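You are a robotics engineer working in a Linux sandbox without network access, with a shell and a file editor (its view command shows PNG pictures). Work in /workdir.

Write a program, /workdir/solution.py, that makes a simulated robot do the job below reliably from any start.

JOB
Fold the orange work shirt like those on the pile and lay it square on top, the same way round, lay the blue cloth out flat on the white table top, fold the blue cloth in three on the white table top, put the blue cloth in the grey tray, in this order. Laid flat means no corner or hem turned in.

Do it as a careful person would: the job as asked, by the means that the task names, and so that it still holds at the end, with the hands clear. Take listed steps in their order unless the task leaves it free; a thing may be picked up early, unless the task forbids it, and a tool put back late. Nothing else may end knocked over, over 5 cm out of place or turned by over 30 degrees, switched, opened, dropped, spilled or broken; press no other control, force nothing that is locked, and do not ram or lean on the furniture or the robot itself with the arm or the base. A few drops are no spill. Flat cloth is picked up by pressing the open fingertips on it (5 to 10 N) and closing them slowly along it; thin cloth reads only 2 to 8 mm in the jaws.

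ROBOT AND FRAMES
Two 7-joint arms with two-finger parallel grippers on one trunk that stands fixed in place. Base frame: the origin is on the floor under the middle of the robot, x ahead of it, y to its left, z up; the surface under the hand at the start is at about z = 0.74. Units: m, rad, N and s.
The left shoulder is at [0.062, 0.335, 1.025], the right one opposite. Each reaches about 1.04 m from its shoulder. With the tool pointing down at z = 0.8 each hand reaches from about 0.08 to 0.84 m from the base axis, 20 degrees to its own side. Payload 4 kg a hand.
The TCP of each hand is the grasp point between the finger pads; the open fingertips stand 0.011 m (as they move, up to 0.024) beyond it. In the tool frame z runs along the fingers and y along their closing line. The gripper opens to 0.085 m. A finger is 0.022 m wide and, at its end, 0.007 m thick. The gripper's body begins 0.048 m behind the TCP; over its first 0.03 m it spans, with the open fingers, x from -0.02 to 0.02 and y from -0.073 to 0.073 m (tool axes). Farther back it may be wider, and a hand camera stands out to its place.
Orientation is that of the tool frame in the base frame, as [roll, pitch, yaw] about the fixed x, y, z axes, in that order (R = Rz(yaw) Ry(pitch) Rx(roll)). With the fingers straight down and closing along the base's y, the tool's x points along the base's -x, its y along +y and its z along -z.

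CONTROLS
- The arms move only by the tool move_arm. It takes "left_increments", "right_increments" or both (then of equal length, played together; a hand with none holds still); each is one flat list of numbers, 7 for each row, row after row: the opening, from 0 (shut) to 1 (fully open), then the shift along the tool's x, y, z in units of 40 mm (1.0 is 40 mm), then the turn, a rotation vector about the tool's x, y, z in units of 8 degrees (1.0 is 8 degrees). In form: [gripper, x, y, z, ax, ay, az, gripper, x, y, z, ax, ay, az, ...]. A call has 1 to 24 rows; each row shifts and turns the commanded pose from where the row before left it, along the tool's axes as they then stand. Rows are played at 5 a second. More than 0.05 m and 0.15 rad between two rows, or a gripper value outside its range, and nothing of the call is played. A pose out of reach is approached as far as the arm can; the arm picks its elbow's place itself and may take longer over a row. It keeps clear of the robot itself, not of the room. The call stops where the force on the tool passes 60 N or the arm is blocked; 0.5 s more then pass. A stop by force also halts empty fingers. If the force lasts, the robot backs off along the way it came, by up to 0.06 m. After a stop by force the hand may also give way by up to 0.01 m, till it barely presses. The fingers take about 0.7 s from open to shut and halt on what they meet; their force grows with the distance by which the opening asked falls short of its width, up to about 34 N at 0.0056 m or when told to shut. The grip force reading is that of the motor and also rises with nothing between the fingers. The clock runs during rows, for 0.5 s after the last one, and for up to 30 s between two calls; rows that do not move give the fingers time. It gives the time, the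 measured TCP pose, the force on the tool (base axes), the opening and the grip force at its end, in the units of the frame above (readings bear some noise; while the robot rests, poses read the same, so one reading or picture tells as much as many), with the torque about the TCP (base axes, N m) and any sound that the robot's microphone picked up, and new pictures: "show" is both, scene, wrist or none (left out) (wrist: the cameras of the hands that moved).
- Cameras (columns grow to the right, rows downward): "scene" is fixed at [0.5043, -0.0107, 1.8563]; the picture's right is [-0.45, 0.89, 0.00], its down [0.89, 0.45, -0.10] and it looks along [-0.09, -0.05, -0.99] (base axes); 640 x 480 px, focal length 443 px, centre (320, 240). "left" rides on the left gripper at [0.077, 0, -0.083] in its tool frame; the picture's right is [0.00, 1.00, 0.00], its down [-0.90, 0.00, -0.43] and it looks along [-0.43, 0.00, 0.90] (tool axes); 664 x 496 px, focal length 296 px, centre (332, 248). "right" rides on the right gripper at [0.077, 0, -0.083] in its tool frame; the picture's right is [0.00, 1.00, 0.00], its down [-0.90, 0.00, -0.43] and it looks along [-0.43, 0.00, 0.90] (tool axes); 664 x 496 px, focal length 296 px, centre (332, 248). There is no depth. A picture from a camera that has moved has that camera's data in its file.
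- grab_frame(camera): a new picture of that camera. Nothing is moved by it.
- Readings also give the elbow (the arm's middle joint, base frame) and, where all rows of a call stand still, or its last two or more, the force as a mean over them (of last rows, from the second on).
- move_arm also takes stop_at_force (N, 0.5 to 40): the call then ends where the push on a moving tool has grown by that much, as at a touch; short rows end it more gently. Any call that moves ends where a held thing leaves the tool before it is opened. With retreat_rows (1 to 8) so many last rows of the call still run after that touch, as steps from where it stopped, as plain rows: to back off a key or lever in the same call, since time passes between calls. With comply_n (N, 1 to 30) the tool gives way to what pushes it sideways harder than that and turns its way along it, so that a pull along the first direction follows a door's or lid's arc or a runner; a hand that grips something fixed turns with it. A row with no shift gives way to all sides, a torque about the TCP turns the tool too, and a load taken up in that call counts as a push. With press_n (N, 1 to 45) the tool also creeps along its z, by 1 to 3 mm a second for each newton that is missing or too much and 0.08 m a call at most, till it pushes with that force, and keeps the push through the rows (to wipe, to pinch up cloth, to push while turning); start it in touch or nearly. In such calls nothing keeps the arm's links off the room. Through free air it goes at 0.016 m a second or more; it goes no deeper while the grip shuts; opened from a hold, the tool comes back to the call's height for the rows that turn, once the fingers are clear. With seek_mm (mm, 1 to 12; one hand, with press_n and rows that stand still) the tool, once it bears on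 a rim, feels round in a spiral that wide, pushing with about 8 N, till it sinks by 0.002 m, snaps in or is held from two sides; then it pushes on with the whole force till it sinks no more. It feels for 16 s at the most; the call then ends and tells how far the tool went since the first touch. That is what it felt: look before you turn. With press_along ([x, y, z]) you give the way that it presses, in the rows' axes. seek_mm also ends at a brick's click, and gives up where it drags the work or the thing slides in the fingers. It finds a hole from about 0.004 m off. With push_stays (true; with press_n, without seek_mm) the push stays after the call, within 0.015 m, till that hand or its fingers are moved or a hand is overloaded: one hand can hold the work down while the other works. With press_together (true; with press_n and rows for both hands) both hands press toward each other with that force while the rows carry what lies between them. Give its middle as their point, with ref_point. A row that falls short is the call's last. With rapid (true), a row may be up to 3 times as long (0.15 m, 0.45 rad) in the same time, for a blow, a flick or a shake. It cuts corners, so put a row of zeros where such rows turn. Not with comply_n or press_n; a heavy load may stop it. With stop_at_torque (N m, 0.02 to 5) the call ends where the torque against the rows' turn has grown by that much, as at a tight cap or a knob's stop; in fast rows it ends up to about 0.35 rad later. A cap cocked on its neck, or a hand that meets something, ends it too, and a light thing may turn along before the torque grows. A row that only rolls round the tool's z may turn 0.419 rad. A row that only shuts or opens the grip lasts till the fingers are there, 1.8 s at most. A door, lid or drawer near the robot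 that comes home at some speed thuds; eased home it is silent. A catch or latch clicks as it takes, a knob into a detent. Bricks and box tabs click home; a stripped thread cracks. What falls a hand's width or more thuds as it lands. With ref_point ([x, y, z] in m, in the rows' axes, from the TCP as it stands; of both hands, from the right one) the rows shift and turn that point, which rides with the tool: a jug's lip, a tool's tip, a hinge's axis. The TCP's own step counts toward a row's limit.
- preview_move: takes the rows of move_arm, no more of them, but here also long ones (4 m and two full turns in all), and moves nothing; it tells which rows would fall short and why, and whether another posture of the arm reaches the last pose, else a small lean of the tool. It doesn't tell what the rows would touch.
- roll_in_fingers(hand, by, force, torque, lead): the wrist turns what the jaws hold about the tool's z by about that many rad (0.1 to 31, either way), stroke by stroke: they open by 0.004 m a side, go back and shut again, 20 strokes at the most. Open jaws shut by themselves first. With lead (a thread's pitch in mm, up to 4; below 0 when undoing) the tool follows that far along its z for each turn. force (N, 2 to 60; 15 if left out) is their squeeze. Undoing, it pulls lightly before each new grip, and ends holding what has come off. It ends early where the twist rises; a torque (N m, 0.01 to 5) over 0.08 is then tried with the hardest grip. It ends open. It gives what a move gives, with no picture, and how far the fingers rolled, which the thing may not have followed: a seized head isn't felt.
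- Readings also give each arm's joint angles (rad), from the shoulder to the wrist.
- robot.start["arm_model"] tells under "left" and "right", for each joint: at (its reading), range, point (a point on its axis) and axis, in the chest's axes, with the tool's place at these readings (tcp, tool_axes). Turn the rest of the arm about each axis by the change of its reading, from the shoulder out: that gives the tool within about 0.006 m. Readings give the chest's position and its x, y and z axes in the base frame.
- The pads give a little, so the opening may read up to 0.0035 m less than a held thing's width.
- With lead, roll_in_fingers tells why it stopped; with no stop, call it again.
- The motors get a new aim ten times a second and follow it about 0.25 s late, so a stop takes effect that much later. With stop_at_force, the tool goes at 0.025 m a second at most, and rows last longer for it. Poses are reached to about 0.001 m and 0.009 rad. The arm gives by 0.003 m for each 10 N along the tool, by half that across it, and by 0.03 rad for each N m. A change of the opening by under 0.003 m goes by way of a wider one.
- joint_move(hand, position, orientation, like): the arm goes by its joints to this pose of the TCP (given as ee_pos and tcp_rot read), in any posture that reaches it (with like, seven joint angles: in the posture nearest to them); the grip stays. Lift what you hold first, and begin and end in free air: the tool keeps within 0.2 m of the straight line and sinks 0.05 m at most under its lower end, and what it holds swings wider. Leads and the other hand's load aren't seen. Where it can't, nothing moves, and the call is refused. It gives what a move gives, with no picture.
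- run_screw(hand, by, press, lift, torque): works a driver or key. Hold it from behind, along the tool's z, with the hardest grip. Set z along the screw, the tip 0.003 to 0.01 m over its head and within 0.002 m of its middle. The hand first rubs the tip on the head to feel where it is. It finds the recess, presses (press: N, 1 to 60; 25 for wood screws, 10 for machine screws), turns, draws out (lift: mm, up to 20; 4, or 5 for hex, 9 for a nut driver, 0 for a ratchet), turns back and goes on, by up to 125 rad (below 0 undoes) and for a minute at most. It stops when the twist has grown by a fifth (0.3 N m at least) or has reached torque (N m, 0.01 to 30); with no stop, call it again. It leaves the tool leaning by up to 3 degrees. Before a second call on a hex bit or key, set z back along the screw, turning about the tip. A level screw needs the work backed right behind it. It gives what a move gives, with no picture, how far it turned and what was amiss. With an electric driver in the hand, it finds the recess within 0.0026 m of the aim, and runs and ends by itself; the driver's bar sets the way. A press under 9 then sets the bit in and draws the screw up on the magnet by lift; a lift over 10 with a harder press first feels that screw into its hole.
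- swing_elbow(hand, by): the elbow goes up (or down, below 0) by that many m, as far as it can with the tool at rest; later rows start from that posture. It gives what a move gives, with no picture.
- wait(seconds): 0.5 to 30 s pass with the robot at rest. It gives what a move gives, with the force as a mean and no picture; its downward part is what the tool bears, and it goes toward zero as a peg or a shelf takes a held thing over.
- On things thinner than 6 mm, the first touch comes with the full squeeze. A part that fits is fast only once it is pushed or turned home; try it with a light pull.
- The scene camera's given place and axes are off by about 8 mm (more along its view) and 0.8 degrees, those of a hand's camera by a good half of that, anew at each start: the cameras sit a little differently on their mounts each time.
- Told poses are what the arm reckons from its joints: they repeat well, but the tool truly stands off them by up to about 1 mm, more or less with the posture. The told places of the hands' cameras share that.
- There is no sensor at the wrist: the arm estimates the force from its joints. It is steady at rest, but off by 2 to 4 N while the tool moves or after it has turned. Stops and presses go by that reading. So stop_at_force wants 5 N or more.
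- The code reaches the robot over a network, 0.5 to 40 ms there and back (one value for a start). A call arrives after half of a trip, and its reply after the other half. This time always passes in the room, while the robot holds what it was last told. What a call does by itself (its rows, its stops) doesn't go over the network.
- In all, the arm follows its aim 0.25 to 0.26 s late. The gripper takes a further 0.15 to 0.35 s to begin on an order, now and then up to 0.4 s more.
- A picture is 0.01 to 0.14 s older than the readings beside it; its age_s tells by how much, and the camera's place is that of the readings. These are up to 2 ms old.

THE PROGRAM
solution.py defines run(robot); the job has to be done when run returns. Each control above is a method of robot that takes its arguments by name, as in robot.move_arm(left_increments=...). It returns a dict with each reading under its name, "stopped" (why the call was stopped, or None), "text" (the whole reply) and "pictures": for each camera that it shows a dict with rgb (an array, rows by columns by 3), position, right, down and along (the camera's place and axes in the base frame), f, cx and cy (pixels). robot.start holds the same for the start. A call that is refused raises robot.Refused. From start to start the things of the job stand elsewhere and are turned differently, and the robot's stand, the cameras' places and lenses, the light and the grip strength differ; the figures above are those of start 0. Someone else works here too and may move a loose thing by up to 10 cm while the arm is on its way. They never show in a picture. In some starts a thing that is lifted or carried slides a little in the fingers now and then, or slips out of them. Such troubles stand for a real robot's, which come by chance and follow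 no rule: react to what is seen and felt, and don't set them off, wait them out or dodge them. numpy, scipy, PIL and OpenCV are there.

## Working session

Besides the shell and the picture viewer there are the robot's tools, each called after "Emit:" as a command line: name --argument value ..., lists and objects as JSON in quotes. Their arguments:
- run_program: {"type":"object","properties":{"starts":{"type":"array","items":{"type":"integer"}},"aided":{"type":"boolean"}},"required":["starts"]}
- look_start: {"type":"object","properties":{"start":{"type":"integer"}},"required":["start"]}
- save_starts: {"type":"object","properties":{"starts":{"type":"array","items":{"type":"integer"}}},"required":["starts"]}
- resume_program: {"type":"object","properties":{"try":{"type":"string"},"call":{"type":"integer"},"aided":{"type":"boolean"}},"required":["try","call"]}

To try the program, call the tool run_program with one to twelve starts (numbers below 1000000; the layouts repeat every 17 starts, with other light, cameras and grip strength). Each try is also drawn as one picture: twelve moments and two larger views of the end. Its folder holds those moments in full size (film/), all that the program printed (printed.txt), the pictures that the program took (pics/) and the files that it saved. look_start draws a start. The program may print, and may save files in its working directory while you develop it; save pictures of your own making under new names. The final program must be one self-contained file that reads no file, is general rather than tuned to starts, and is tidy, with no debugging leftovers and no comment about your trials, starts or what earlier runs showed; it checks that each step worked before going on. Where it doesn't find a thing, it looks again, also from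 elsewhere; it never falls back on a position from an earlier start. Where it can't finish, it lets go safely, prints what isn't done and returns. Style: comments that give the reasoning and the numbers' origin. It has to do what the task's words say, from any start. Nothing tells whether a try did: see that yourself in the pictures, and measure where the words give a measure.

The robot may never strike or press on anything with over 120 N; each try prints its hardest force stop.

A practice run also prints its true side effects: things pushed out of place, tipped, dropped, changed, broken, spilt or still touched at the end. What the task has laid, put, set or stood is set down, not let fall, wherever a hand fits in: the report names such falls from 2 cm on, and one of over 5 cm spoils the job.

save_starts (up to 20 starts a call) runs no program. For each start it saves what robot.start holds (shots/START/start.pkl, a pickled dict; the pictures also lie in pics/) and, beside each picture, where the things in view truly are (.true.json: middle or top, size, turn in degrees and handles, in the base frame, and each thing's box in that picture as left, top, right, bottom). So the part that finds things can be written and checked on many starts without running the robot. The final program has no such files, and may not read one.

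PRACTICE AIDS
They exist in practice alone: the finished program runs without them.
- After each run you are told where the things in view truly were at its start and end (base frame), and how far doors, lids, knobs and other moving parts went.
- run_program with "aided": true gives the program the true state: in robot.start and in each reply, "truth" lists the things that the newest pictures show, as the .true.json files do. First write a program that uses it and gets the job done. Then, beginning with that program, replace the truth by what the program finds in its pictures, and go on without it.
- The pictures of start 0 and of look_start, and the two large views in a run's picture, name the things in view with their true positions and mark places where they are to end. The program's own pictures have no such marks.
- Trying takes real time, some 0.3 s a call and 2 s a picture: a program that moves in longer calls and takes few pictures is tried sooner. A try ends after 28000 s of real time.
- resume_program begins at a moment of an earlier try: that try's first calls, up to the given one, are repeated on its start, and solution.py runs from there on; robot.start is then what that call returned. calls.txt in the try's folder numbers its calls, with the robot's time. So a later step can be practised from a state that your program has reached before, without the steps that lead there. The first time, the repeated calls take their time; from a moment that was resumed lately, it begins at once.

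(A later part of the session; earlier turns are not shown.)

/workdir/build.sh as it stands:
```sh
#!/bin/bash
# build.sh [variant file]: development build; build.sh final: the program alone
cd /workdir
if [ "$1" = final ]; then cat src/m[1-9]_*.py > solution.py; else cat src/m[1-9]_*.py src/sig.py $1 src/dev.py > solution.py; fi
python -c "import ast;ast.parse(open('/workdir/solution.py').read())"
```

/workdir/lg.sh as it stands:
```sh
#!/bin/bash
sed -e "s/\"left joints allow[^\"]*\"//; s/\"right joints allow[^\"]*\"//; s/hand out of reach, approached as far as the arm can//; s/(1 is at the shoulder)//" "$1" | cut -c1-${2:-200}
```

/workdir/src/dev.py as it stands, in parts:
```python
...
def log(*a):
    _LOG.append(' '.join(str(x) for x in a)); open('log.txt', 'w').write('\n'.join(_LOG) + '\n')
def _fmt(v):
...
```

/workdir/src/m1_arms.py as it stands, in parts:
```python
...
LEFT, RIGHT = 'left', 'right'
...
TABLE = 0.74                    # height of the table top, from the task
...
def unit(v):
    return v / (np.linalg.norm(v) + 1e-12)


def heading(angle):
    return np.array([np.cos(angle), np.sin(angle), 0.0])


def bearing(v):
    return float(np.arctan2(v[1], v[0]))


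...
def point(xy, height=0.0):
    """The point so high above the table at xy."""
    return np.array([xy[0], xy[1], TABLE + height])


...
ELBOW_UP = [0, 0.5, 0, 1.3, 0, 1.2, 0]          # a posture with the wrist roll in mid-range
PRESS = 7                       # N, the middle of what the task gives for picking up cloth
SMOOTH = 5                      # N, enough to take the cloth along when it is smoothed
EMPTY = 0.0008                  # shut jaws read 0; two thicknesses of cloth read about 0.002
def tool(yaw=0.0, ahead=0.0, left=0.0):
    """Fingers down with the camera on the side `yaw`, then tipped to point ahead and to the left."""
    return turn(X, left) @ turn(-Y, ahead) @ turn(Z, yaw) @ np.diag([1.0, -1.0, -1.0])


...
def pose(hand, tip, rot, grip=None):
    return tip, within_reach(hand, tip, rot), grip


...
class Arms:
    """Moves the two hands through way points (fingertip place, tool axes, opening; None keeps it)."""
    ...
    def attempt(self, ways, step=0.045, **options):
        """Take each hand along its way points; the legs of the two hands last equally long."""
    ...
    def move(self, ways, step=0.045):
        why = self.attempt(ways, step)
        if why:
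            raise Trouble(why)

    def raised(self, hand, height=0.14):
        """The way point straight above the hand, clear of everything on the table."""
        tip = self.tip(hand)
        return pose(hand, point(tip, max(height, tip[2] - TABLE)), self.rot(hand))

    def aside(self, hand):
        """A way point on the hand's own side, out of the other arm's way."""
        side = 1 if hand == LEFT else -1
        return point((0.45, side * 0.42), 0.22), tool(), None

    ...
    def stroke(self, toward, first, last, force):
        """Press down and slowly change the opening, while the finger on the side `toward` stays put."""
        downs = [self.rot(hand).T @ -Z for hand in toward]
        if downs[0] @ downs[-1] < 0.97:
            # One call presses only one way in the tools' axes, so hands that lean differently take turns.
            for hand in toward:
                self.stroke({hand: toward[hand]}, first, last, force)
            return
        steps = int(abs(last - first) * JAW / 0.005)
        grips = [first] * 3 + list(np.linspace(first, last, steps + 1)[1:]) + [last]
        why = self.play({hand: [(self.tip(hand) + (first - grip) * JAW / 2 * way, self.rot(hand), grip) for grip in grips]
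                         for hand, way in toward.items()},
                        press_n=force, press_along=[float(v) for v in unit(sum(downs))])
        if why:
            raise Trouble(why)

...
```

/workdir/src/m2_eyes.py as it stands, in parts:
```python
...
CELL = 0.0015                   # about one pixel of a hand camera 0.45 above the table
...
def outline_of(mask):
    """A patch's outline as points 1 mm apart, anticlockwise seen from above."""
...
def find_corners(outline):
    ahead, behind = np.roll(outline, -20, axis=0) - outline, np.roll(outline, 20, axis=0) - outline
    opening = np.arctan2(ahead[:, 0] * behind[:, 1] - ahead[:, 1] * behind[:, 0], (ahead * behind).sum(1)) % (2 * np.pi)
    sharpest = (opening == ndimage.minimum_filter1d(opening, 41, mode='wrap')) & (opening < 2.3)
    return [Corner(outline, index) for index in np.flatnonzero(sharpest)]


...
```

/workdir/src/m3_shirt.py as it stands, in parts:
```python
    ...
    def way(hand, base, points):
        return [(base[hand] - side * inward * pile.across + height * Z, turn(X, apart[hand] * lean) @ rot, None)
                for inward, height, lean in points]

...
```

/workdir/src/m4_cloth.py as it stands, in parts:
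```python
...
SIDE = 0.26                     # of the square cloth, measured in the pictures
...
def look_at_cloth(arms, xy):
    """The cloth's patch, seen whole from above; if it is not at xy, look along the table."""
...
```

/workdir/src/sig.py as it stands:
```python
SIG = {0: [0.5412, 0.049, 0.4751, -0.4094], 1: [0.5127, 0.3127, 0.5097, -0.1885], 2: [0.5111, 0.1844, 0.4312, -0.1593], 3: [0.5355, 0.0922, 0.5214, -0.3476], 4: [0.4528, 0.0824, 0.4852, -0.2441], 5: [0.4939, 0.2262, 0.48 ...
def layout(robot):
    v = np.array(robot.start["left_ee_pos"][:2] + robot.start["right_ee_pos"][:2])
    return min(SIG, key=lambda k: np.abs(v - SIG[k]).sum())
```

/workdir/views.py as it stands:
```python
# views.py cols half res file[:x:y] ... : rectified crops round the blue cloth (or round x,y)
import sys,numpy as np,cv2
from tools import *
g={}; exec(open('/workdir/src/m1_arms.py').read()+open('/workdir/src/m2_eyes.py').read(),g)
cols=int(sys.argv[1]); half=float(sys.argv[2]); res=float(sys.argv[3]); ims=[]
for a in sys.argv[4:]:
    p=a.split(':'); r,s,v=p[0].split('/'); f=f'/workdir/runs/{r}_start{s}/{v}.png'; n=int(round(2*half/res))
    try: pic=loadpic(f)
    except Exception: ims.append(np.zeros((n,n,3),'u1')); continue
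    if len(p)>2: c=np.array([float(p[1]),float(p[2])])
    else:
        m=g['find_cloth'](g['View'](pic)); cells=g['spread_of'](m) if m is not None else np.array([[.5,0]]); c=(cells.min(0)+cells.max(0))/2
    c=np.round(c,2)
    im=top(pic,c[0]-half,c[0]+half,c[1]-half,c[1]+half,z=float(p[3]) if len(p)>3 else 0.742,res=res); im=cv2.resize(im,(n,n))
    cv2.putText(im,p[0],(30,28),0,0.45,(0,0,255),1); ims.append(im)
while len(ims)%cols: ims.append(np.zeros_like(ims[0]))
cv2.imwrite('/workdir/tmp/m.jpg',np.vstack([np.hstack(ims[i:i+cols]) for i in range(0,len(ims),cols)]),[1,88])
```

Emit:
run_program --starts '[0,1,2,3]' --aided true

```text
start 0: the program ran to its end; ended at 79 s after 24 calls; force stops 0; side effects: none; picture: runs/013_start0/film.png
truly, at the start (base frame, m): orange work shirt middle [0.645, -0.35, 0.742], its own corners (two of the hem, then the upper outer ends) [[0.278, -0.101, 0.742], [0.278, -0.599, 0.742], [0.827, -0.712, 0.741], [0.827, 0.012, 0.741]], the middle of its top edge [0.959, -0.35, 0.742], 100% lying open; blue cloth middle [0.419, 0.057, 0.753], its own corners [[0.337, 0.132, 0.742], [0.384, 0.055, 0.741], [0.396, -0.066, 0.741], [0.552, 0.037, 0.741]], 43% lying open; white table top top [0.63, -0.35, 0.74], turned -90.0 degrees; wash tray top [0.561, 0.265, 0.744], turned 2.0 degrees; grey tray middle [0.561, 0.265, 0.757], turned 2.0 degrees
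truly, at the end (base frame, m): orange work shirt middle [0.784, -0.872, 0.772], its own corners (two of the hem, then the upper outer ends) [[0.703, -0.737, 0.755], [0.684, -0.791, 0.742], [0.769, -0.753, 0.741], [0.78, -0.731, 0.753]], the middle of its top edge [0.861, -0.807, 0.75], 17% lying open; blue cloth middle [0.457, -0.047, 0.745], its own corners [[0.575, 0.041, 0.75], [0.492, 0.081, 0.741], [0.337, -0.131, 0.741], [0.432, -0.179, 0.741]], 41% lying open; white table top top [0.63, -0.35, 0.74], turned -90.0 degrees; wash tray top [0.561, 0.265, 0.744], turned 2.0 degrees; grey tray middle [0.561, 0.265, 0.757], turned 2.0 degrees
Not done: a hand could not reach its place

start 1: the program ran to its end; ended at 107 s after 35 calls; force stops 0; side effects: none; picture: runs/013_start1/film.png
truly, at the start (base frame, m): orange work shirt middle [0.645, -0.15, 0.742], its own corners (two of the hem, then the upper outer ends) [[0.278, 0.099, 0.742], [0.278, -0.399, 0.742], [0.827, -0.512, 0.741], [0.827, 0.212, 0.741]], the middle of its top edge [0.959, -0.15, 0.742], 100% lying open; blue cloth middle [0.418, 0.257, 0.754], its own corners [[0.337, 0.332, 0.742], [0.384, 0.255, 0.741], [0.396, 0.134, 0.741], [0.492, 0.234, 0.787]], 39% lying open; white table top top [0.63, -0.15, 0.74], turned -90.0 degrees; wash tray top [0.58, 0.33, 0.744], turned -90.0 degrees; grey tray middle [0.58, 0.33, 0.757], turned -90.0 degrees
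truly, at the end (base frame, m): orange work shirt middle [0.78, -0.689, 0.777], its own corners (two of the hem, then the upper outer ends) [[0.715, -0.535, 0.745], [0.688, -0.551, 0.742], [0.805, -0.558, 0.743], [0.768, -0.539, 0.744]], the middle of its top edge [0.869, -0.669, 0.742], 16% lying open; blue cloth middle [0.568, -0.064, 0.743], its own corners [[0.696, 0.068, 0.747], [0.431, 0.058, 0.741], [0.452, -0.168, 0.741], [0.694, -0.19, 0.744]], 94% lying open; white table top top [0.63, -0.15, 0.74], turned -90.0 degrees; wash tray top [0.58, 0.33, 0.744], turned -90.0 degrees; grey tray middle [0.58, 0.33, 0.757], turned -90.0 degrees
the fingers get no hold of the cloth
Not done: a hand could not reach its place

start 2: the program ran to its end; ended at 151 s after 50 calls; force stops 0; side effects: none; picture: runs/013_start2/film.png
truly, at the start (base frame, m): orange work shirt middle [0.595, -0.25, 0.742], its own corners (two of the hem, then the upper outer ends) [[0.228, -0.001, 0.742], [0.228, -0.499, 0.742], [0.777, -0.612, 0.741], [0.777, 0.112, 0.741]], the middle of its top edge [0.909, -0.25, 0.742], 100% lying open; blue cloth middle [0.369, 0.157, 0.753], its own corners [[0.287, 0.232, 0.742], [0.334, 0.155, 0.741], [0.346, 0.034, 0.741], [0.502, 0.137, 0.741]], 43% lying open; white table top top [0.58, -0.25, 0.74], turned -90.0 degrees; wash tray top [0.591, 0.444, 0.744], turned -172.0 degrees; grey tray middle [0.591, 0.444, 0.757], turned -172.0 degrees
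truly, at the end (base frame, m): blue cloth middle [0.568, -0.055, 0.743], its own corners [[0.688, 0.086, 0.741], [0.445, 0.067, 0.741], [0.45, -0.195, 0.741], [0.695, -0.179, 0.745]], 92% lying open; white table top top [0.58, -0.25, 0.74], turned -90.0 degrees; wash tray top [0.591, 0.444, 0.744], turned -172.0 degrees; grey tray middle [0.591, 0.444, 0.757], turned -172.0 degrees
the fingers get no hold of the cloth
Not done: the cloth would not lie flat

start 3: the program ran to its end; ended at 136 s after 47 calls; force stops 0; side effects: none; picture: runs/013_start3/film.png
truly, at the start (base frame, m): orange work shirt middle [0.645, -0.3, 0.742], its own corners (two of the hem, then the upper outer ends) [[0.278, -0.051, 0.742], [0.278, -0.549, 0.742], [0.827, -0.662, 0.741], [0.827, 0.062, 0.741]], the middle of its top edge [0.959, -0.3, 0.742], 100% lying open; blue cloth middle [0.419, 0.107, 0.753], its own corners [[0.337, 0.182, 0.742], [0.384, 0.105, 0.741], [0.396, -0.016, 0.741], [0.552, 0.087, 0.741]], 43% lying open; white table top top [0.63, -0.3, 0.74], turned -90.0 degrees; wash tray top [0.714, 0.315, 0.744], turned 138.0 degrees; grey tray middle [0.714, 0.315, 0.757], turned 138.0 degrees
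truly, at the end (base frame, m): blue cloth middle [0.562, -0.117, 0.745], its own corners [[0.555, -0.202, 0.743], [0.701, -0.062, 0.748], [0.485, 0.041, 0.741], [0.494, -0.182, 0.741]], 67% lying open; white table top top [0.63, -0.3, 0.74], turned -90.0 degrees; wash tray top [0.714, 0.315, 0.744], turned 138.0 degrees; grey tray middle [0.714, 0.315, 0.757], turned 138.0 degrees
the fingers get no hold of the cloth
Not done: the cloth would not lie flat
```

```bash
cd /workdir; for s in 0 1 2 3; do ./lg.sh runs/013_start$s/log.txt 230 | grep -v "SHIRT\|flat_square (.) -> None" | sed 's/ tray\[.*//'; done
```

```text
0 {}
  stroke 0.60>0.00 r[0.619, -0.32, 0.744] gap 4.4 8.9s
[42s c8] find_tray ((.)) -> (P(0.556,0.269,1.0),0.221)
  v02 l CLOTH own[[0.337,0.132,0.742],[0.384,0.055,0.741],[0.396,-0.066,0.741],[0.552,0.037,0.741]] top0.794 open0.43
[44s c10] neighbours (.) -> ()
  stroke 0.42>0.00 r[0.484, 0.043, 0.743] gap 2.0 2.7s
  stroke 0.00>0.42 r[0.557, -0.238, 0.742] gap 36.1 2.7s
[62s c15] draw_out (.,P(0.560,-0.050,0.0)) -> None
  v03 r CLOTH own[[0.712,-0.07,0.741],[0.494,0.073,0.741],[0.349,-0.122,0.741],[0.557,-0.285,0.742]] top0.757 open0.98
[64s c17] flat_square (.) -> P(0.525,-0.099,-36.9)
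[64s c17] extent (.,P(0.525,-0.099,-36.9)) -> ([-0.129, -0.129],[0.13, 0.129])
  stroke 0.42>0.00 l[0.608, -0.037, 0.743] gap 2.4 r[0.488, -0.194, 0.743] gap 2.0 2.8s
  !c20 ["right : row 11 (row 11: the arm would meet the robot's body"] [0.486 0.055 0.77 ] [ 0.369 -0.107  0.776]
[76s c21] fold_over (P(0.525,-0.099,-36.9),[-0.129, -0.129],[0.13, 0.129]) -> None
  !c22 ["right : row 1 (row 1: the arm would meet the robot's body; "] [0.485 0.057 0.812] [ 0.369 -0.107  0.776]
  !c24 ["right : row 1 (row 1: the arm would meet the robot's body; "] [0.485 0.056 0.841] [ 0.369 -0.107  0.776]
real 277
1 {'ZIGZAG': False}
  stroke 0.60>0.00 r[0.619, -0.121, 0.746] gap 8.8 10.5s
[39s c8] find_tray ((.)) -> (P(0.574,0.332,90.0),0.251)
  v02 l CLOTH own[[0.337,0.332,0.742],[0.384,0.255,0.741],[0.396,0.134,0.741],[0.492,0.234,0.787]] top0.794 open0.39
[42s c10] neighbours (.) -> ()
  stroke 0.42>0.00 r[0.436, 0.186, 0.743] gap 2.0 2.7s
  stroke 0.00>0.42 r[0.561, -0.238, 0.747] gap 35.6 2.7s
[58s c15] draw_out (.,P(0.560,-0.050,0.0)) -> None
  v03 r CLOTH own[[0.479,0.065,0.741],[0.47,-0.029,0.741],[0.582,-0.183,0.742],[0.701,-0.064,0.741]] top0.767 open0.66
[61s c17] neighbours (.) -> ((C(0.697,-0.060,1.4),C(0.475,0.068,1.3)))
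  stroke 0.42>0.00 r[0.648, -0.045, 0.743] gap 0.0 l[0.515, 0.035, 0.743] gap 5.9 2.8s
  stroke 0.00>0.42 r[0.662, -0.055, 0.743] gap 35.6 l[0.5, 0.042, 0.741] gap 35.6 2.7s
  v04 r CLOTH own[[0.48,0.066,0.741],[0.47,-0.029,0.741],[0.582,-0.184,0.741],[0.699,-0.059,0.741]] top0.768 open0.66
[77s c24] neighbours (.) -> ((C(0.696,-0.053,1.2),C(0.477,0.068,1.2)))
  stroke 0.42>0.00 r[0.646, -0.043, 0.743] gap 2.0 l[0.516, 0.036, 0.742] gap 2.3 2.8s
  holds [2.0, 2.0]
  stroke 0.00>0.42 r[0.676, -0.15, 0.742] gap 36.4 l[0.677, 0.049, 0.741] gap 35.6 2.8s
[95s c30] lay_out (C(0.696,-0.053,1.2),C(0.477,0.068,1.2),P(0.560,-0.050,0.0)) -> None
  v05 r CLOTH own[[0.696,0.068,0.747],[0.431,0.058,0.741],[0.452,-0.168,0.741],[0.694,-0.19,0.744]] top0.757 open0.94
[100s c32] flat_square (.) -> P(0.566,-0.059,2.6)
[100s c32] extent (.,P(0.566,-0.059,2.6)) -> ([-0.13, -0.128],[0.126, 0.128])
  !c33 ['left : row 13 (row 13: joint 4 at its end (1 is at the shou', 'right hand out of reach, approached as far as the arm can: row 13 (row 13: joint 4 at its end (1 is at the sho'] [0.672 0.044 0.824] [ 0.684 -0.152  0.821]
real 398
2 {'DRAW_HEIGHT': 0.12, 'WAD': 0.65}
  stroke 0.60>0.00 r[0.622, -0.219, 0.743] gap 5.2 8.5s
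[38s c8] find_tray ((.)) -> (P(0.597,0.440,5.0),0.143)
  v02 l CLOTH own[[0.287,0.232,0.742],[0.334,0.155,0.741],[0.346,0.034,0.741],[0.502,0.137,0.741]] top0.794 open0.43
[40s c10] neighbours (.) -> ()
  stroke 0.42>0.00 r[0.449, 0.138, 0.743] gap 2.3 2.7s
  stroke 0.00>0.42 r[0.559, -0.238, 0.741] gap 35.7 2.8s
[57s c15] draw_out (.,P(0.560,-0.050,0.0)) -> None
  v03 r CLOTH own[[0.685,-0.042,0.741],[0.574,0.085,0.741],[0.377,-0.087,0.741],[0.561,-0.275,0.741]] top0.776 open0.85
[60s c17] neighbours (.) -> ((C(0.379,-0.084,1.3),C(0.560,-0.268,0.6)),(C(0.572,0.084,1.4),C(0.379,-0.084,1.3)))
  stroke 0.42>0.00 r[0.537, -0.221, 0.743] gap 2.3 l[0.425, -0.111, 0.743] gap 2.3 2.7s
  holds [2.3, 2.3]
  stroke 0.00>0.42 r[0.446, -0.15, 0.742] gap 36.0 l[0.447, 0.048, 0.742] gap 36.5 2.7s
[78s c23] lay_out (C(0.379,-0.084,1.3),C(0.560,-0.268,0.6),P(0.560,-0.050,0.0)) -> None
  v04 r CLOTH own[[0.678,-0.192,0.741],[0.685,0.07,0.741],[0.434,0.018,0.741],[0.431,-0.183,0.741]] top0.762 open0.9
[82s c25] neighbours (.) -> ((C(0.434,-0.180,1.3),C(0.676,-0.187,1.2)),(C(0.676,-0.187,1.2),C(0.682,0.071,1.4)),(C(0.682,0.071,1.4),C(0.426,0.045,1.4)))
  stroke 0.42>0.00 r[0.482, -0.161, 0.743] gap 2.3 2.7s
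  stroke 0.42>0.00 l[0.628, -0.17, 0.745] gap 0.0 2.7s
  stroke 0.00>0.42 r[0.465, -0.163, 0.742] gap 35.7 2.7s
  stroke 0.00>0.42 l[0.643, -0.171, 0.744] gap 36.0 2.7s
  v05 r CLOTH own[[0.683,-0.195,0.741],[0.685,0.068,0.741],[0.434,0.017,0.741],[0.435,-0.184,0.741]] top0.762 open0.91
[105s c34] neighbours (.) -> ((C(0.682,0.069,1.4),C(0.427,0.040,0.8)),(C(0.678,-0.190,1.1),C(0.682,0.069,1.4)),(C(0.437,-0.179,1.5),C(0.678,-0.190,1.1)))
  stroke 0.42>0.00 r[0.476, 0.032, 0.744] gap 3.5 l[0.635, 0.054, 0.743] gap 2.3 2.7s
  holds [3.5, 2.3]
  stroke 0.00>0.42 r[0.443, -0.151, 0.742] gap 35.7 l[0.444, 0.05, 0.742] gap 35.1 2.7s
[125s c40] lay_out (C(0.682,0.069,1.4),C(0.427,0.040,0.8),P(0.560,-0.050,0.0)) -> None
  v06 r CLOTH own[[0.688,0.054,0.741],[0.424,0.078,0.741],[0.467,-0.171,0.741],[0.651,-0.208,0.741]] top0.758 open0.9
[128s c42] neighbours (.) -> ((C(0.648,-0.202,1.2),C(0.684,0.054,1.0)),(C(0.684,0.054,1.0),C(0.424,0.079,2.0)),(C(0.424,0.079,2.0),C(0.435,-0.178,1.7)))
  stroke 0.42>0.00 r[0.65, -0.151, 0.743] gap 2.0 l[0.669, 0.009, 0.743] gap 2.3 2.7s
  holds [2.0, 2.3]
  stroke 0.00>0.42 r[0.676, -0.147, 0.742] gap 35.7 l[0.676, 0.052, 0.742] gap 35.7 2.7s
[147s c48] lay_out (C(0.648,-0.202,1.2),C(0.684,0.054,1.0),P(0.560,-0.050,0.0)) -> None
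real 455
3 {'DRAG': 0.06, 'ZIGZAG': False, 'LEAN_IN': 0.6, 'LEAN_OUT': -1.0}
  stroke 0.60>0.00 r[0.619, -0.268, 0.743] gap 3.3 5.2s
[35s c8] find_tray ((.)) -> (P(0.718,0.323,138.0),0.176)
  v02 l CLOTH own[[0.337,0.182,0.742],[0.384,0.105,0.741],[0.396,-0.016,0.741],[0.552,0.087,0.741]] top0.794 open0.43
[38s c10] neighbours (.) -> ()
  stroke 0.42>0.00 r[0.496, 0.099, 0.742] gap 2.0 2.7s
  stroke 0.00>0.42 r[0.56, -0.238, 0.742] gap 36.3 2.7s
[56s c15] draw_out (.,P(0.560,-0.050,0.0)) -> None
  v03 r CLOTH own[[0.729,-0.066,0.741],[0.53,0.101,0.741],[0.361,-0.088,0.741],[0.552,-0.199,0.741]] top0.751 open0.97
[60s c17] neighbours (.) -> ((C(0.721,-0.067,1.0),C(0.526,0.094,1.5)),(C(0.526,0.094,1.5),C(0.361,-0.091,1.1)))
  stroke 0.42>0.00 r[0.676, -0.046, 0.742] gap 2.4 l[0.561, 0.054, 0.743] gap 2.0 2.7s
  holds [2.4, 2.0]
  stroke 0.00>0.42 r[0.676, -0.149, 0.741] gap 36.1 l[0.676, 0.05, 0.743] gap 35.6 2.7s
[77s c23] lay_out (C(0.721,-0.067,1.0),C(0.526,0.094,1.5),P(0.560,-0.050,0.0)) -> None
  v04 r CLOTH own[[0.699,-0.175,0.741],[0.677,0.071,0.741],[0.459,0.106,0.741],[0.483,-0.122,0.741]] top0.761 open0.91
[81s c25] neighbours (.) -> ((C(0.690,-0.178,1.2),C(0.665,0.078,2.2)))
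  stroke 0.42>0.00 r[0.684, -0.13, 0.742] gap 2.4 l[0.656, 0.03, 0.743] gap 0.0 2.7s
  stroke 0.00>0.42 r[0.681, -0.145, 0.741] gap 36.1 l[0.654, 0.046, 0.741] gap 36.3 2.7s
  v05 r CLOTH own[[0.699,-0.18,0.741],[0.683,0.053,0.741],[0.463,0.106,0.741],[0.487,-0.122,0.741]] top0.759 open0.91
[97s c32] neighbours (.) -> ((C(0.692,-0.180,0.8),C(0.676,0.049,1.8)))
  stroke 0.42>0.00 r[0.688, -0.13, 0.742] gap 2.4 l[0.666, 0.002, 0.744] gap 7.7 2.7s
  !c36 ['stopped in row 4 (left hand): the force on the tool changed by as much as was asked; the commanded pose now li'] [0.369 0.028 1.049] [ 0.37  -0.128  1.049]
  holds [2.4, 2.4]
  stroke 0.00>0.42 r[0.674, -0.147, 0.741] gap 36.3 l[0.677, 0.05, 0.743] gap 35.6 2.7s
[116s c38] lay_out (C(0.692,-0.180,0.8),C(0.676,0.049,1.8),P(0.560,-0.050,0.0)) -> None
  v06 r CLOTH own[[0.693,-0.175,0.741],[0.687,0.083,0.741],[0.512,0.138,0.741],[0.472,-0.091,0.741]] top0.767 open0.88
[120s c40] neighbours (.) -> ()
  stroke 0.42>0.00 r[0.655, -0.132, 0.742] gap 1.5 2.7s
  stroke 0.00>0.42 r[0.558, -0.236, 0.745] gap 35.6 2.7s
[133s c45] draw_out (.,P(0.560,-0.050,0.0)) -> None
real 400
```

```bash
cd /workdir; python views.py 4 0.2 0.001 013/0/v03 013/1/v03 013/1/v05 013/2/v03 013/2/v04 013/2/v05 013/2/v06 013/3/v03 013/3/v04 013/3/v05 013/3/v06 013/0/v02
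```

```text
(no output)
```

View /workdir/tmp/m.jpg

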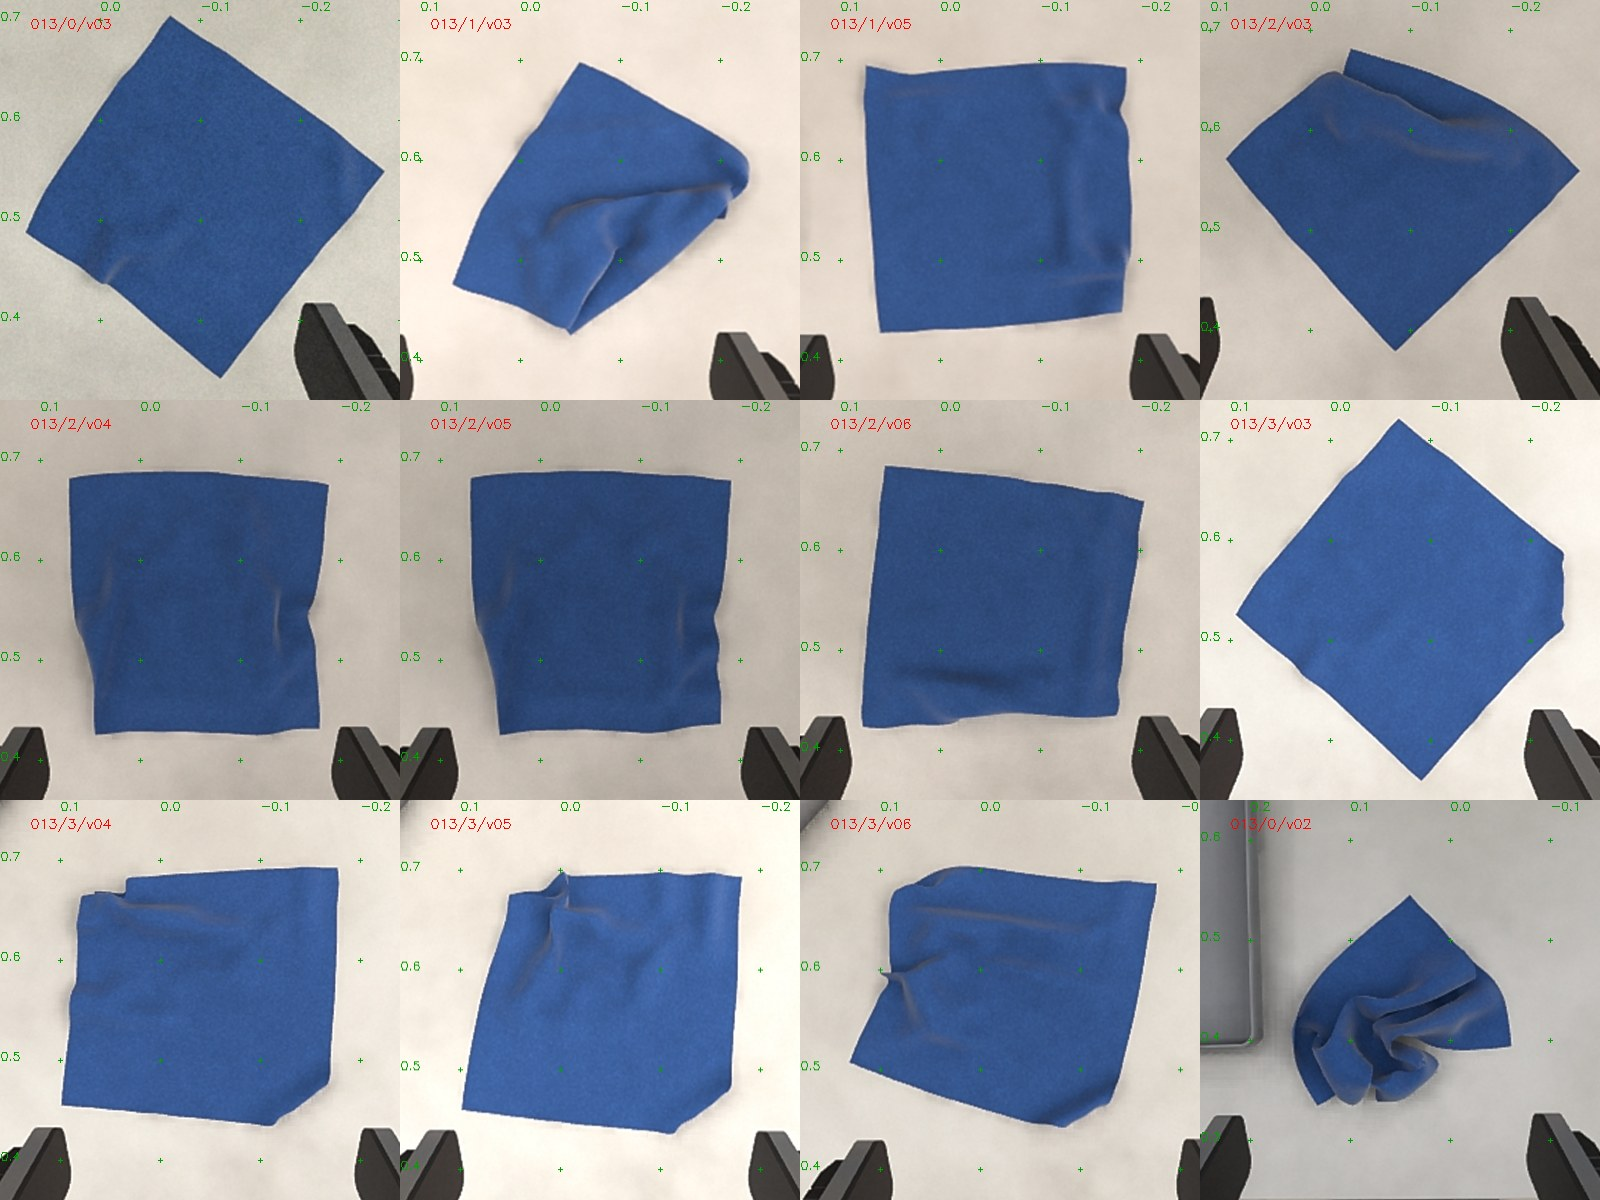

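```bash
cd /workdir; cat > src/xlib.py <<'E'
def wipe(arms, hand, way, force=4, step=0.025):
    tip, yaw = way[0]
    rot = tool(yaw)
    arms.move({hand: [arms.raised(hand, 0.1), pose(hand, tip + 0.07 * Z, rot, 0.0), pose(hand, tip + 0.006 * Z, rot, 0.0)]})
    arms.attempt({hand: [(None, None, 0.0)] * 3}, press_n=force)
    z = arms.tip(hand)[2] - TABLE
    why = arms.attempt({hand: [pose(hand, point(t, z), tool(y)) for t, y in way[1:]]}, step=step, press_n=force)
    log('wipe', why, np.round(arms.tip(hand), 3), arms.now[hand + '_wrist_force'], arms.now['time'])
def see(arms, xy):
    patch, view = look_at_cloth(arms, xy); o = outline_of(patch); cs = find_corners(o)
    log('corners', _fmt(cs[:5]), 'area', round(patch.sum() * CELL ** 2 / SIDE ** 2, 3))
    return patch, o, cs
def nearest(cs, xy): return min(cs, key=lambda c: np.linalg.norm(c.tip[:2] - xy))
E
cat src/xlib.py - > src/x2.py <<'E'
def experiment(robot):
    _A['cloth'] = True
    arms = Arms(robot)
    p, o, cs = see(arms, (0.45, 0.1)); c = nearest(cs, (0.56, 0.09)); inw = unit(c.after + c.before); out = bearing(-inw)
    arms.move({LEFT: [arms.aside(LEFT)]})
    t = c.tip + 0.024 * inw
    wipe(arms, RIGHT, [(t, out), (t + 0.05 * heading(out - 0.3), out - 0.5), (t + (0.09, -0.07, 0), -1.2), (t + (0.09, -0.17, 0), -1.57), (t + (0.07, -0.36, 0), -1.57)])
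    see(arms, (0.58, -0.1))
E
./build.sh src/x2.py
```

```text
(no output)
```

Emit:
resume_program --try "013_start3" --call 10 --aided true

```text
start 3: the program ran to its end; ended at 60 s after 10 calls; force stops 0; side effects: none; picture: runs/014_start3/film.png
truly, at the start (base frame, m): orange work shirt middle [0.645, -0.3, 0.742], its own corners (two of the hem, then the upper outer ends) [[0.278, -0.051, 0.742], [0.278, -0.549, 0.742], [0.827, -0.662, 0.741], [0.827, 0.062, 0.741]], the middle of its top edge [0.959, -0.3, 0.742], 100% lying open; blue cloth middle [0.419, 0.107, 0.753], its own corners [[0.337, 0.182, 0.742], [0.384, 0.105, 0.741], [0.396, -0.016, 0.741], [0.552, 0.087, 0.741]], 43% lying open; white table top top [0.63, -0.3, 0.74], turned -90.0 degrees; wash tray top [0.714, 0.315, 0.744], turned 138.0 degrees; grey tray middle [0.714, 0.315, 0.757], turned 138.0 degrees
truly, at the end (base frame, m): blue cloth middle [0.419, 0.107, 0.753], its own corners [[0.337, 0.182, 0.742], [0.384, 0.105, 0.741], [0.396, -0.016, 0.741], [0.552, 0.087, 0.741]], 43% lying open; white table top top [0.63, -0.3, 0.74], turned -90.0 degrees; wash tray top [0.714, 0.315, 0.744], turned 138.0 degrees; folded orange work shirt middle [0.437, -0.736, 0.769], turned -89.0 degrees; folded orange work shirt middle [0.455, -0.743, 0.749], turned -91.0 degrees
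```

```bash
cd /workdir; cat src/xlib.py - > src/x3.py <<'E'
def experiment(robot):
    _A['cloth'] = True
    arms = Arms(robot)
    p, o, cs = see(arms, (0.54, -0.07)); c = nearest(cs, (0.53, 0.1)); inw = unit(c.after + c.before); out = bearing(-inw)
    t = c.tip + 0.024 * inw
    wipe(arms, RIGHT, [(t, out), (t - 0.09 * inw, out)])
    see(arms, (0.54, 0.0))
E
./build.sh src/x3.py
```

```text
(no output)
```

Emit:
resume_program --try "013_start3" --call 17 --aided true

```text
start 3: the program ran to its end; ended at 72 s after 7 calls; force stops 0; side effects: none; picture: runs/015_start3/film.png
truly, at the start (base frame, m): orange work shirt middle [0.645, -0.3, 0.742], its own corners (two of the hem, then the upper outer ends) [[0.278, -0.051, 0.742], [0.278, -0.549, 0.742], [0.827, -0.662, 0.741], [0.827, 0.062, 0.741]], the middle of its top edge [0.959, -0.3, 0.742], 100% lying open; blue cloth middle [0.419, 0.107, 0.753], its own corners [[0.337, 0.182, 0.742], [0.384, 0.105, 0.741], [0.396, -0.016, 0.741], [0.552, 0.087, 0.741]], 43% lying open; white table top top [0.63, -0.3, 0.74], turned -90.0 degrees; wash tray top [0.714, 0.315, 0.744], turned 138.0 degrees; grey tray middle [0.714, 0.315, 0.757], turned 138.0 degrees
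truly, at the end (base frame, m): blue cloth middle [0.537, 0.006, 0.741], its own corners [[0.719, 0.021, 0.741], [0.517, 0.189, 0.741], [0.352, -0.014, 0.741], [0.55, -0.121, 0.741]], 98% lying open; white table top top [0.63, -0.3, 0.74], turned -90.0 degrees; wash tray top [0.714, 0.315, 0.744], turned 138.0 degrees; grey tray middle [0.714, 0.315, 0.757], turned 138.0 degrees
```

```bash
cd /workdir; cat runs/014_start3/log.txt runs/015_start3/log.txt | cut -c1-220; python views.py 4 0.22 0.0011 014/3/v01 014/3/v02 015/3/v01 015/3/v02
```

```text
  v01 l CLOTH own[[0.337,0.182,0.742],[0.384,0.105,0.741],[0.396,-0.016,0.741],[0.552,0.087,0.741]] top0.794 open0.43
corners (C(0.342,0.153,5.8),C(0.343,0.123,15.9),C(0.378,0.067,3.7),C(0.398,-0.010,1.4),C(0.553,0.094,1.0)) area 0.441
wipe None [ 0.598 -0.264  0.741] [1.0, 4.3, 3.3] 52.7
  v02 r CLOTH own[[0.337,0.182,0.742],[0.384,0.105,0.741],[0.396,-0.016,0.741],[0.552,0.087,0.741]] top0.794 open0.43 tray[0.714,0.315]138.0
  v03 l CLOTH own[[0.337,0.182,0.742],[0.384,0.105,0.741],[0.396,-0.016,0.741],[0.552,0.087,0.741]] top0.794 open0.43
corners (C(0.343,0.151,4.7),C(0.344,0.120,4.8),C(0.380,0.063,2.7),C(0.399,-0.011,1.5),C(0.553,0.095,1.1)) area 0.438
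real 23
  v01 r CLOTH own[[0.729,-0.066,0.741],[0.53,0.101,0.741],[0.361,-0.088,0.741],[0.552,-0.199,0.741]] top0.751 open0.97 tray[0.714,0.315]138.0
corners (C(0.721,-0.067,1.1),C(0.526,0.094,1.4),C(0.360,-0.090,1.4)) area 0.964
wipe None [0.516 0.159 0.742] [-1.1, 2.4, 4.2] 67.5
  v02 r CLOTH own[[0.719,0.021,0.741],[0.517,0.189,0.741],[0.352,-0.014,0.741],[0.55,-0.121,0.741]] top0.753 open0.98 tray[0.714,0.315]138.0
corners (C(0.351,-0.017,1.1),C(0.711,0.020,1.0),C(0.512,0.182,1.5)) area 0.975
real 17
```

View /workdir/tmp/m.jpg

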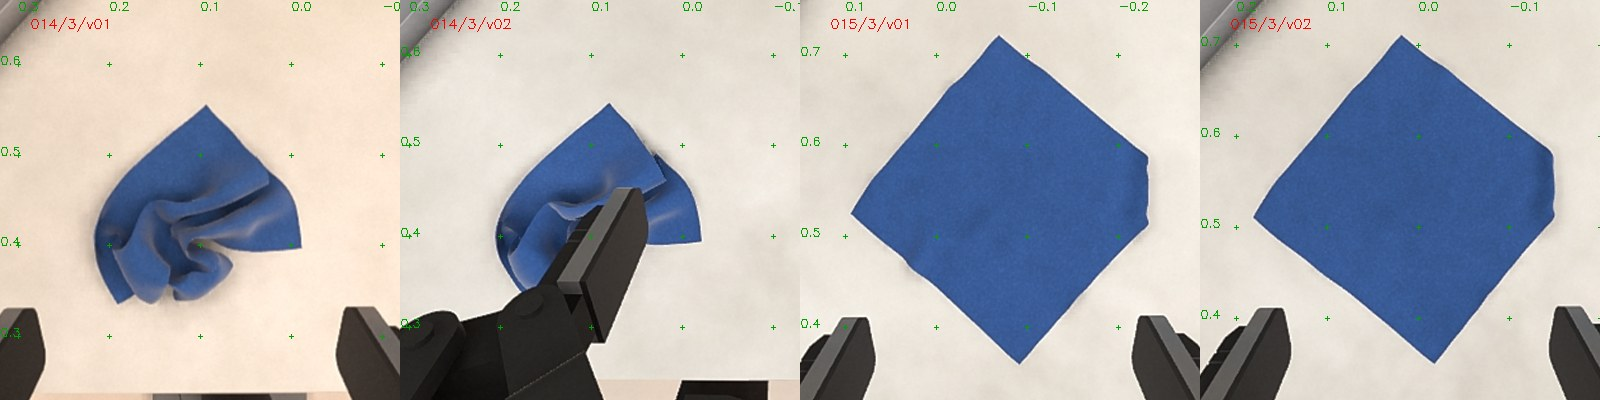

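```bash
cd /workdir; cat src/xlib.py - > src/x4.py <<'E'
def experiment(robot):
    _A['cloth'] = True
    arms = Arms(robot)
    c = point((0.349, -0.122)); u = unit(point((0.494, 0.073)) - c); v = unit(point((0.557, -0.285)) - c)
    rot = tool(bearing(v))
    arms.move({RIGHT: [pose(RIGHT, c + 0.05 * v + 0.04 * Z, rot, 0.0)]})
    for b in (0.052, 0.065):
        out = []
        for a in np.arange(-0.012, 0.075, 0.005):
            t = c + a * u + b * v
            arms.move({RIGHT: [(arms.tip(RIGHT) * (1, 1, 0) + (0, 0, 0.75), rot, 0.0), (t + 0.01 * Z, rot, 0.0), (t + 0.0005 * Z, rot, 0.0), (None, None, None)]})
            out.append(f"{a*1000:.0f}:{(arms.tip(RIGHT)[2] - TABLE) * 1000:.1f}/{arms.now['right_wrist_force'][2]:.0f}")
        log(b, ' '.join(out))
    see(arms, (0.53, -0.1))
E
./build.sh src/x4.py
```

```text
(no output)
```

Emit:
resume_program --try "013_start0" --call 17 --aided true

```text
start 0: the program ran to its end; ended at 89 s after 18 calls; force stops 1, the hardest at 60 N; side effects: wash cloth is still touched; picture: runs/016_start0/film.png
truly, at the start (base frame, m): orange work shirt middle [0.645, -0.35, 0.742], its own corners (two of the hem, then the upper outer ends) [[0.278, -0.101, 0.742], [0.278, -0.599, 0.742], [0.827, -0.712, 0.741], [0.827, 0.012, 0.741]], the middle of its top edge [0.959, -0.35, 0.742], 100% lying open; blue cloth middle [0.419, 0.057, 0.753], its own corners [[0.337, 0.132, 0.742], [0.384, 0.055, 0.741], [0.396, -0.066, 0.741], [0.552, 0.037, 0.741]], 43% lying open; white table top top [0.63, -0.35, 0.74], turned -90.0 degrees; wash tray top [0.561, 0.265, 0.744], turned 2.0 degrees; grey tray middle [0.561, 0.265, 0.757], turned 2.0 degrees
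truly, at the end (base frame, m): orange work shirt middle [0.784, -0.872, 0.772], its own corners (two of the hem, then the upper outer ends) [[0.703, -0.737, 0.755], [0.684, -0.791, 0.742], [0.769, -0.753, 0.741], [0.78, -0.731, 0.753]], the middle of its top edge [0.861, -0.807, 0.75], 17% lying open; blue cloth middle [0.536, -0.093, 0.743], its own corners [[0.712, -0.07, 0.741], [0.494, 0.073, 0.741], [0.382, -0.073, 0.741], [0.545, -0.275, 0.742]], 87% lying open; white table top top [0.63, -0.35, 0.74], turned -90.0 degrees; wash tray top [0.561, 0.265, 0.744], turned 2.0 degrees; grey tray middle [0.561, 0.265, 0.757], turned 2.0 degrees
CRASH ^^^^^^^^^^^^^^^^^^^^^^^^^^^^^^^^^^^^^^^^^^^^^^^^^^^^^^^
  File "solution.py", line 185, in move
    raise Trouble(why)
<run_path>.Trouble: stopped in row 4 (right hand): the force on the tool passed its limit at 60 N (the readings are from after the stop); the commanded pose is now the measured one
```

```bash
cd /workdir; cat runs/016_start0/log.txt | cut -c1-320
```

```text
  !c18 ['stopped in row 4 (right hand): the force on the tool passed its limit at 60 N (the readings are from after the'] [0.45  0.42  0.984] [ 0.432 -0.098  0.766]
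Traceback (most recent call last):
  File "solution.py", line 1060, in run
    (globals().get('experiment') or _run)(_Spy(robot))
    ~~~~~~~~~~~~~~~~~~~~~~~~~~~~~~~~~~~~~^^^^^^^^^^^^^
  File "solution.py", line 985, in experiment
    arms.move({RIGHT: [(arms.tip(RIGHT) * (1, 1, 0) + (0, 0, 0.75), rot, 0.0), (t + 0.01 * Z, rot, 0.0), (t + 0.0005 * Z, rot, 0.0), (None, None, None)]})
    ~~~~~~~~~^^^^^^^^^^^^^^^^^^^^^^^^^^^^^^^^^^^^^^^^^^^^^^^^^^^^^^^^^^^^^^^^^^^^^^^^^^^^^^^^^^^^^^^^^^^^^^^^^^^^^^^^^^^^^^^^^^^^^^^^^^^^^^^^^^^^^^^^^^^^^
  File "solution.py", line 185, in move
    raise Trouble(why)
<run_path>.Trouble: stopped in row 4 (right hand): the force on the tool passed its limit at 60 N (the readings are from after the stop); the commanded pose is now the measured one

real 59
```

```bash
cd /workdir; cat src/xlib.py - > src/x4.py <<'E'
def experiment(robot):
    _A['cloth'] = True
    arms = Arms(robot)
    c = point((0.349, -0.122)); u = unit(point((0.494, 0.073)) - c); v = unit(point((0.557, -0.285)) - c)
    rot = tool(bearing(v))
    arms.move({RIGHT: [pose(RIGHT, c + 0.05 * v + 0.04 * Z, rot, 0.0)]})
    for b in (0.052, 0.065):
        out = []
        for a in np.arange(-0.012, 0.065, 0.006):
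            t = c + a * u + b * v; up = (arms.tip(RIGHT) * (1, 1, 0) + (0, 0, 0.752), rot, 0.0)
            arms.move({RIGHT: [up, up, (t + 0.012 * Z, rot, 0.0), (t + 0.012 * Z, rot, 0.0), (t + 0.005 * Z, rot, 0.0)]})
            arms.attempt({RIGHT: [(None, None, 0.0)] * 3}, press_n=5)
            out.append(f"{a*1000:.0f}:{(arms.tip(RIGHT)[2] - TABLE) * 1000:.1f}/{arms.now['right_wrist_force'][2]:.0f}")
        log(b, ' '.join(out))
    see(arms, (0.53, -0.1))
E
./build.sh src/x4.py
```

```text
(no output)
```

Emit:
resume_program --try "013_start0" --call 17 --aided true

```text
start 0: the program ran to its end; ended at 138 s after 55 calls; force stops 0; side effects: none; picture: runs/017_start0/film.png
truly, at the start (base frame, m): orange work shirt middle [0.645, -0.35, 0.742], its own corners (two of the hem, then the upper outer ends) [[0.278, -0.101, 0.742], [0.278, -0.599, 0.742], [0.827, -0.712, 0.741], [0.827, 0.012, 0.741]], the middle of its top edge [0.959, -0.35, 0.742], 100% lying open; blue cloth middle [0.419, 0.057, 0.753], its own corners [[0.337, 0.132, 0.742], [0.384, 0.055, 0.741], [0.396, -0.066, 0.741], [0.552, 0.037, 0.741]], 43% lying open; white table top top [0.63, -0.35, 0.74], turned -90.0 degrees; wash tray top [0.561, 0.265, 0.744], turned 2.0 degrees; grey tray middle [0.561, 0.265, 0.757], turned 2.0 degrees
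truly, at the end (base frame, m): orange work shirt middle [0.784, -0.872, 0.772], its own corners (two of the hem, then the upper outer ends) [[0.703, -0.737, 0.755], [0.684, -0.791, 0.742], [0.769, -0.753, 0.741], [0.78, -0.731, 0.753]], the middle of its top edge [0.861, -0.807, 0.75], 17% lying open; blue cloth middle [0.532, -0.1, 0.742], its own corners [[0.712, -0.07, 0.741], [0.494, 0.073, 0.741], [0.349, -0.122, 0.741], [0.557, -0.285, 0.742]], 98% lying open; white table top top [0.63, -0.35, 0.74], turned -90.0 degrees; wash tray top [0.561, 0.265, 0.744], turned 2.0 degrees; grey tray middle [0.561, 0.265, 0.757], turned 2.0 degrees
```

```bash
cd /workdir; cat runs/017_start0/log.txt | cut -c1-320; python views.py 1 0.2 0.0005 017/0/v01
```

```text
0.052 -12:4.3/3 -6:2.4/3 0:2.7/2 6:3.0/2 12:3.0/4 18:3.9/2 24:3.5/4 30:3.8/4 36:4.6/4 42:2.6/2 48:2.6/3 54:2.3/3 60:3.2/2
0.065 -12:2.6/3 -6:4.0/3 0:3.2/2 6:3.0/2 12:3.1/3 18:3.5/3 24:4.0/4 30:3.5/3 36:3.9/3 42:2.5/2 48:2.5/2 54:3.8/4 60:3.0/2
  v01 r CLOTH own[[0.712,-0.07,0.741],[0.494,0.073,0.741],[0.349,-0.122,0.741],[0.557,-0.285,0.742]] top0.757 open0.98 tray[0.561,0.265]2.0
corners (C(0.550,-0.284,0.9),C(0.704,-0.069,1.1),C(0.489,0.074,1.4),C(0.343,-0.120,1.0)) area 0.998
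real 113
```

View /workdir/tmp/m.jpg

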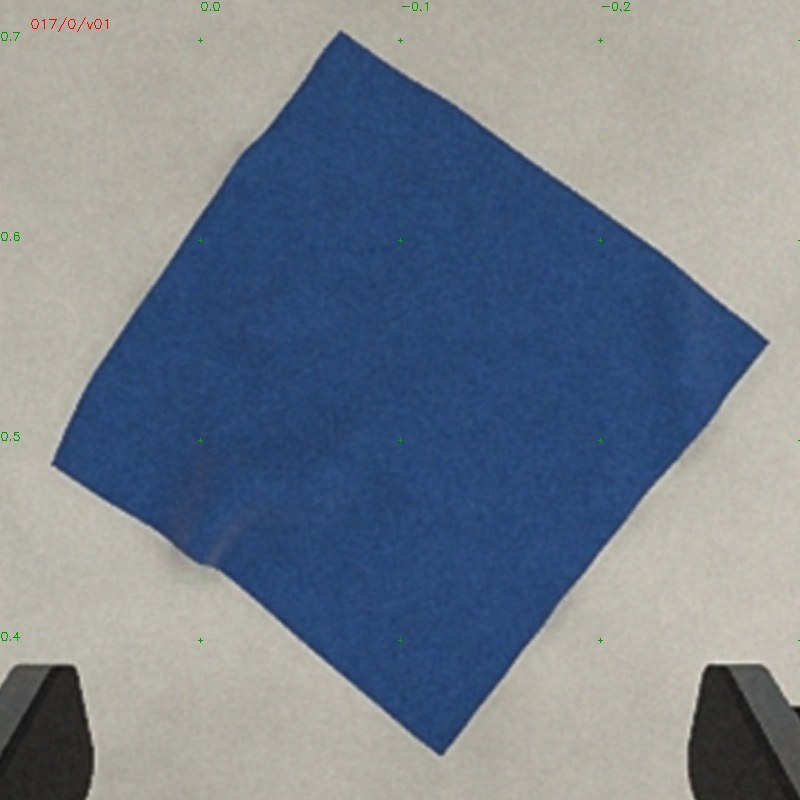

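```bash
cd /workdir; sed -i 's/\] \* 3}, press_n=5)/] * 7}, press_n=9)/; s/np.arange(-0.012, 0.065, 0.006)/np.arange(-0.018, 0.045, 0.006)/; s/(t + 0.005 \* Z/(t + 0.004 * Z/' src/x4.py; ./build.sh src/x4.py
```

```text
(no output)
```

Emit:
resume_program --try "013_start0" --call 17 --aided true

```text
start 0: the program ran to its end; ended at 147 s after 47 calls; force stops 0; side effects: none; picture: runs/018_start0/film.png
truly, at the start (base frame, m): orange work shirt middle [0.645, -0.35, 0.742], its own corners (two of the hem, then the upper outer ends) [[0.278, -0.101, 0.742], [0.278, -0.599, 0.742], [0.827, -0.712, 0.741], [0.827, 0.012, 0.741]], the middle of its top edge [0.959, -0.35, 0.742], 100% lying open; blue cloth middle [0.419, 0.057, 0.753], its own corners [[0.337, 0.132, 0.742], [0.384, 0.055, 0.741], [0.396, -0.066, 0.741], [0.552, 0.037, 0.741]], 43% lying open; white table top top [0.63, -0.35, 0.74], turned -90.0 degrees; wash tray top [0.561, 0.265, 0.744], turned 2.0 degrees; grey tray middle [0.561, 0.265, 0.757], turned 2.0 degrees
truly, at the end (base frame, m): orange work shirt middle [0.784, -0.872, 0.772], its own corners (two of the hem, then the upper outer ends) [[0.703, -0.737, 0.755], [0.684, -0.791, 0.742], [0.769, -0.753, 0.741], [0.78, -0.731, 0.753]], the middle of its top edge [0.861, -0.807, 0.75], 17% lying open; blue cloth middle [0.532, -0.1, 0.742], its own corners [[0.712, -0.07, 0.741], [0.494, 0.073, 0.741], [0.349, -0.123, 0.741], [0.557, -0.285, 0.742]], 98% lying open; white table top top [0.63, -0.35, 0.74], turned -90.0 degrees; wash tray top [0.561, 0.265, 0.744], turned 2.0 degrees; grey tray middle [0.561, 0.265, 0.757], turned 2.0 degrees
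```

```bash
cd /workdir; cat runs/018_start0/log.txt | cut -c1-320
```

```text
0.052 -18:1.0/10 -12:1.0/7 -6:0.7/7 0:2.3/10 6:2.5/9 12:2.4/9 18:2.4/9 24:2.1/8 30:2.2/8 36:2.1/10 42:2.1/9
0.065 -18:0.9/9 -12:0.9/8 -6:0.9/9 0:2.2/8 6:2.5/9 12:2.4/8 18:2.4/7 24:2.4/9 30:2.2/9 36:2.1/10 42:2.1/10
  v01 r CLOTH own[[0.712,-0.07,0.741],[0.494,0.073,0.741],[0.349,-0.123,0.741],[0.557,-0.285,0.742]] top0.757 open0.98 tray[0.561,0.265]2.0
corners (C(0.549,-0.284,1.0),C(0.705,-0.069,1.1),C(0.489,0.074,1.5),C(0.342,-0.121,1.3)) area 1.0
real 133
```

```bash
cd /workdir; sed -i 's/force=4, step/force=7, step/; s/\] \* 3}, press_n=force)/] * 6}, press_n=force)/; s/tip + 0.006 \* Z/tip + 0.005 * Z/' src/xlib.py; sed -i 's/grips = \[first\] \* 3 + list/grips = [first] * 6 + list/; s/^PRESS = 7 /PRESS = 8 /; s/^SMOOTH = 5 /SMOOTH = 7 /' src/m1_arms.py
sed -n '/^def experiment/,$p' src/x2.py | cat src/xlib.py - > tmp/x.py; ./build.sh tmp/x.py
```

```text
(no output)
```

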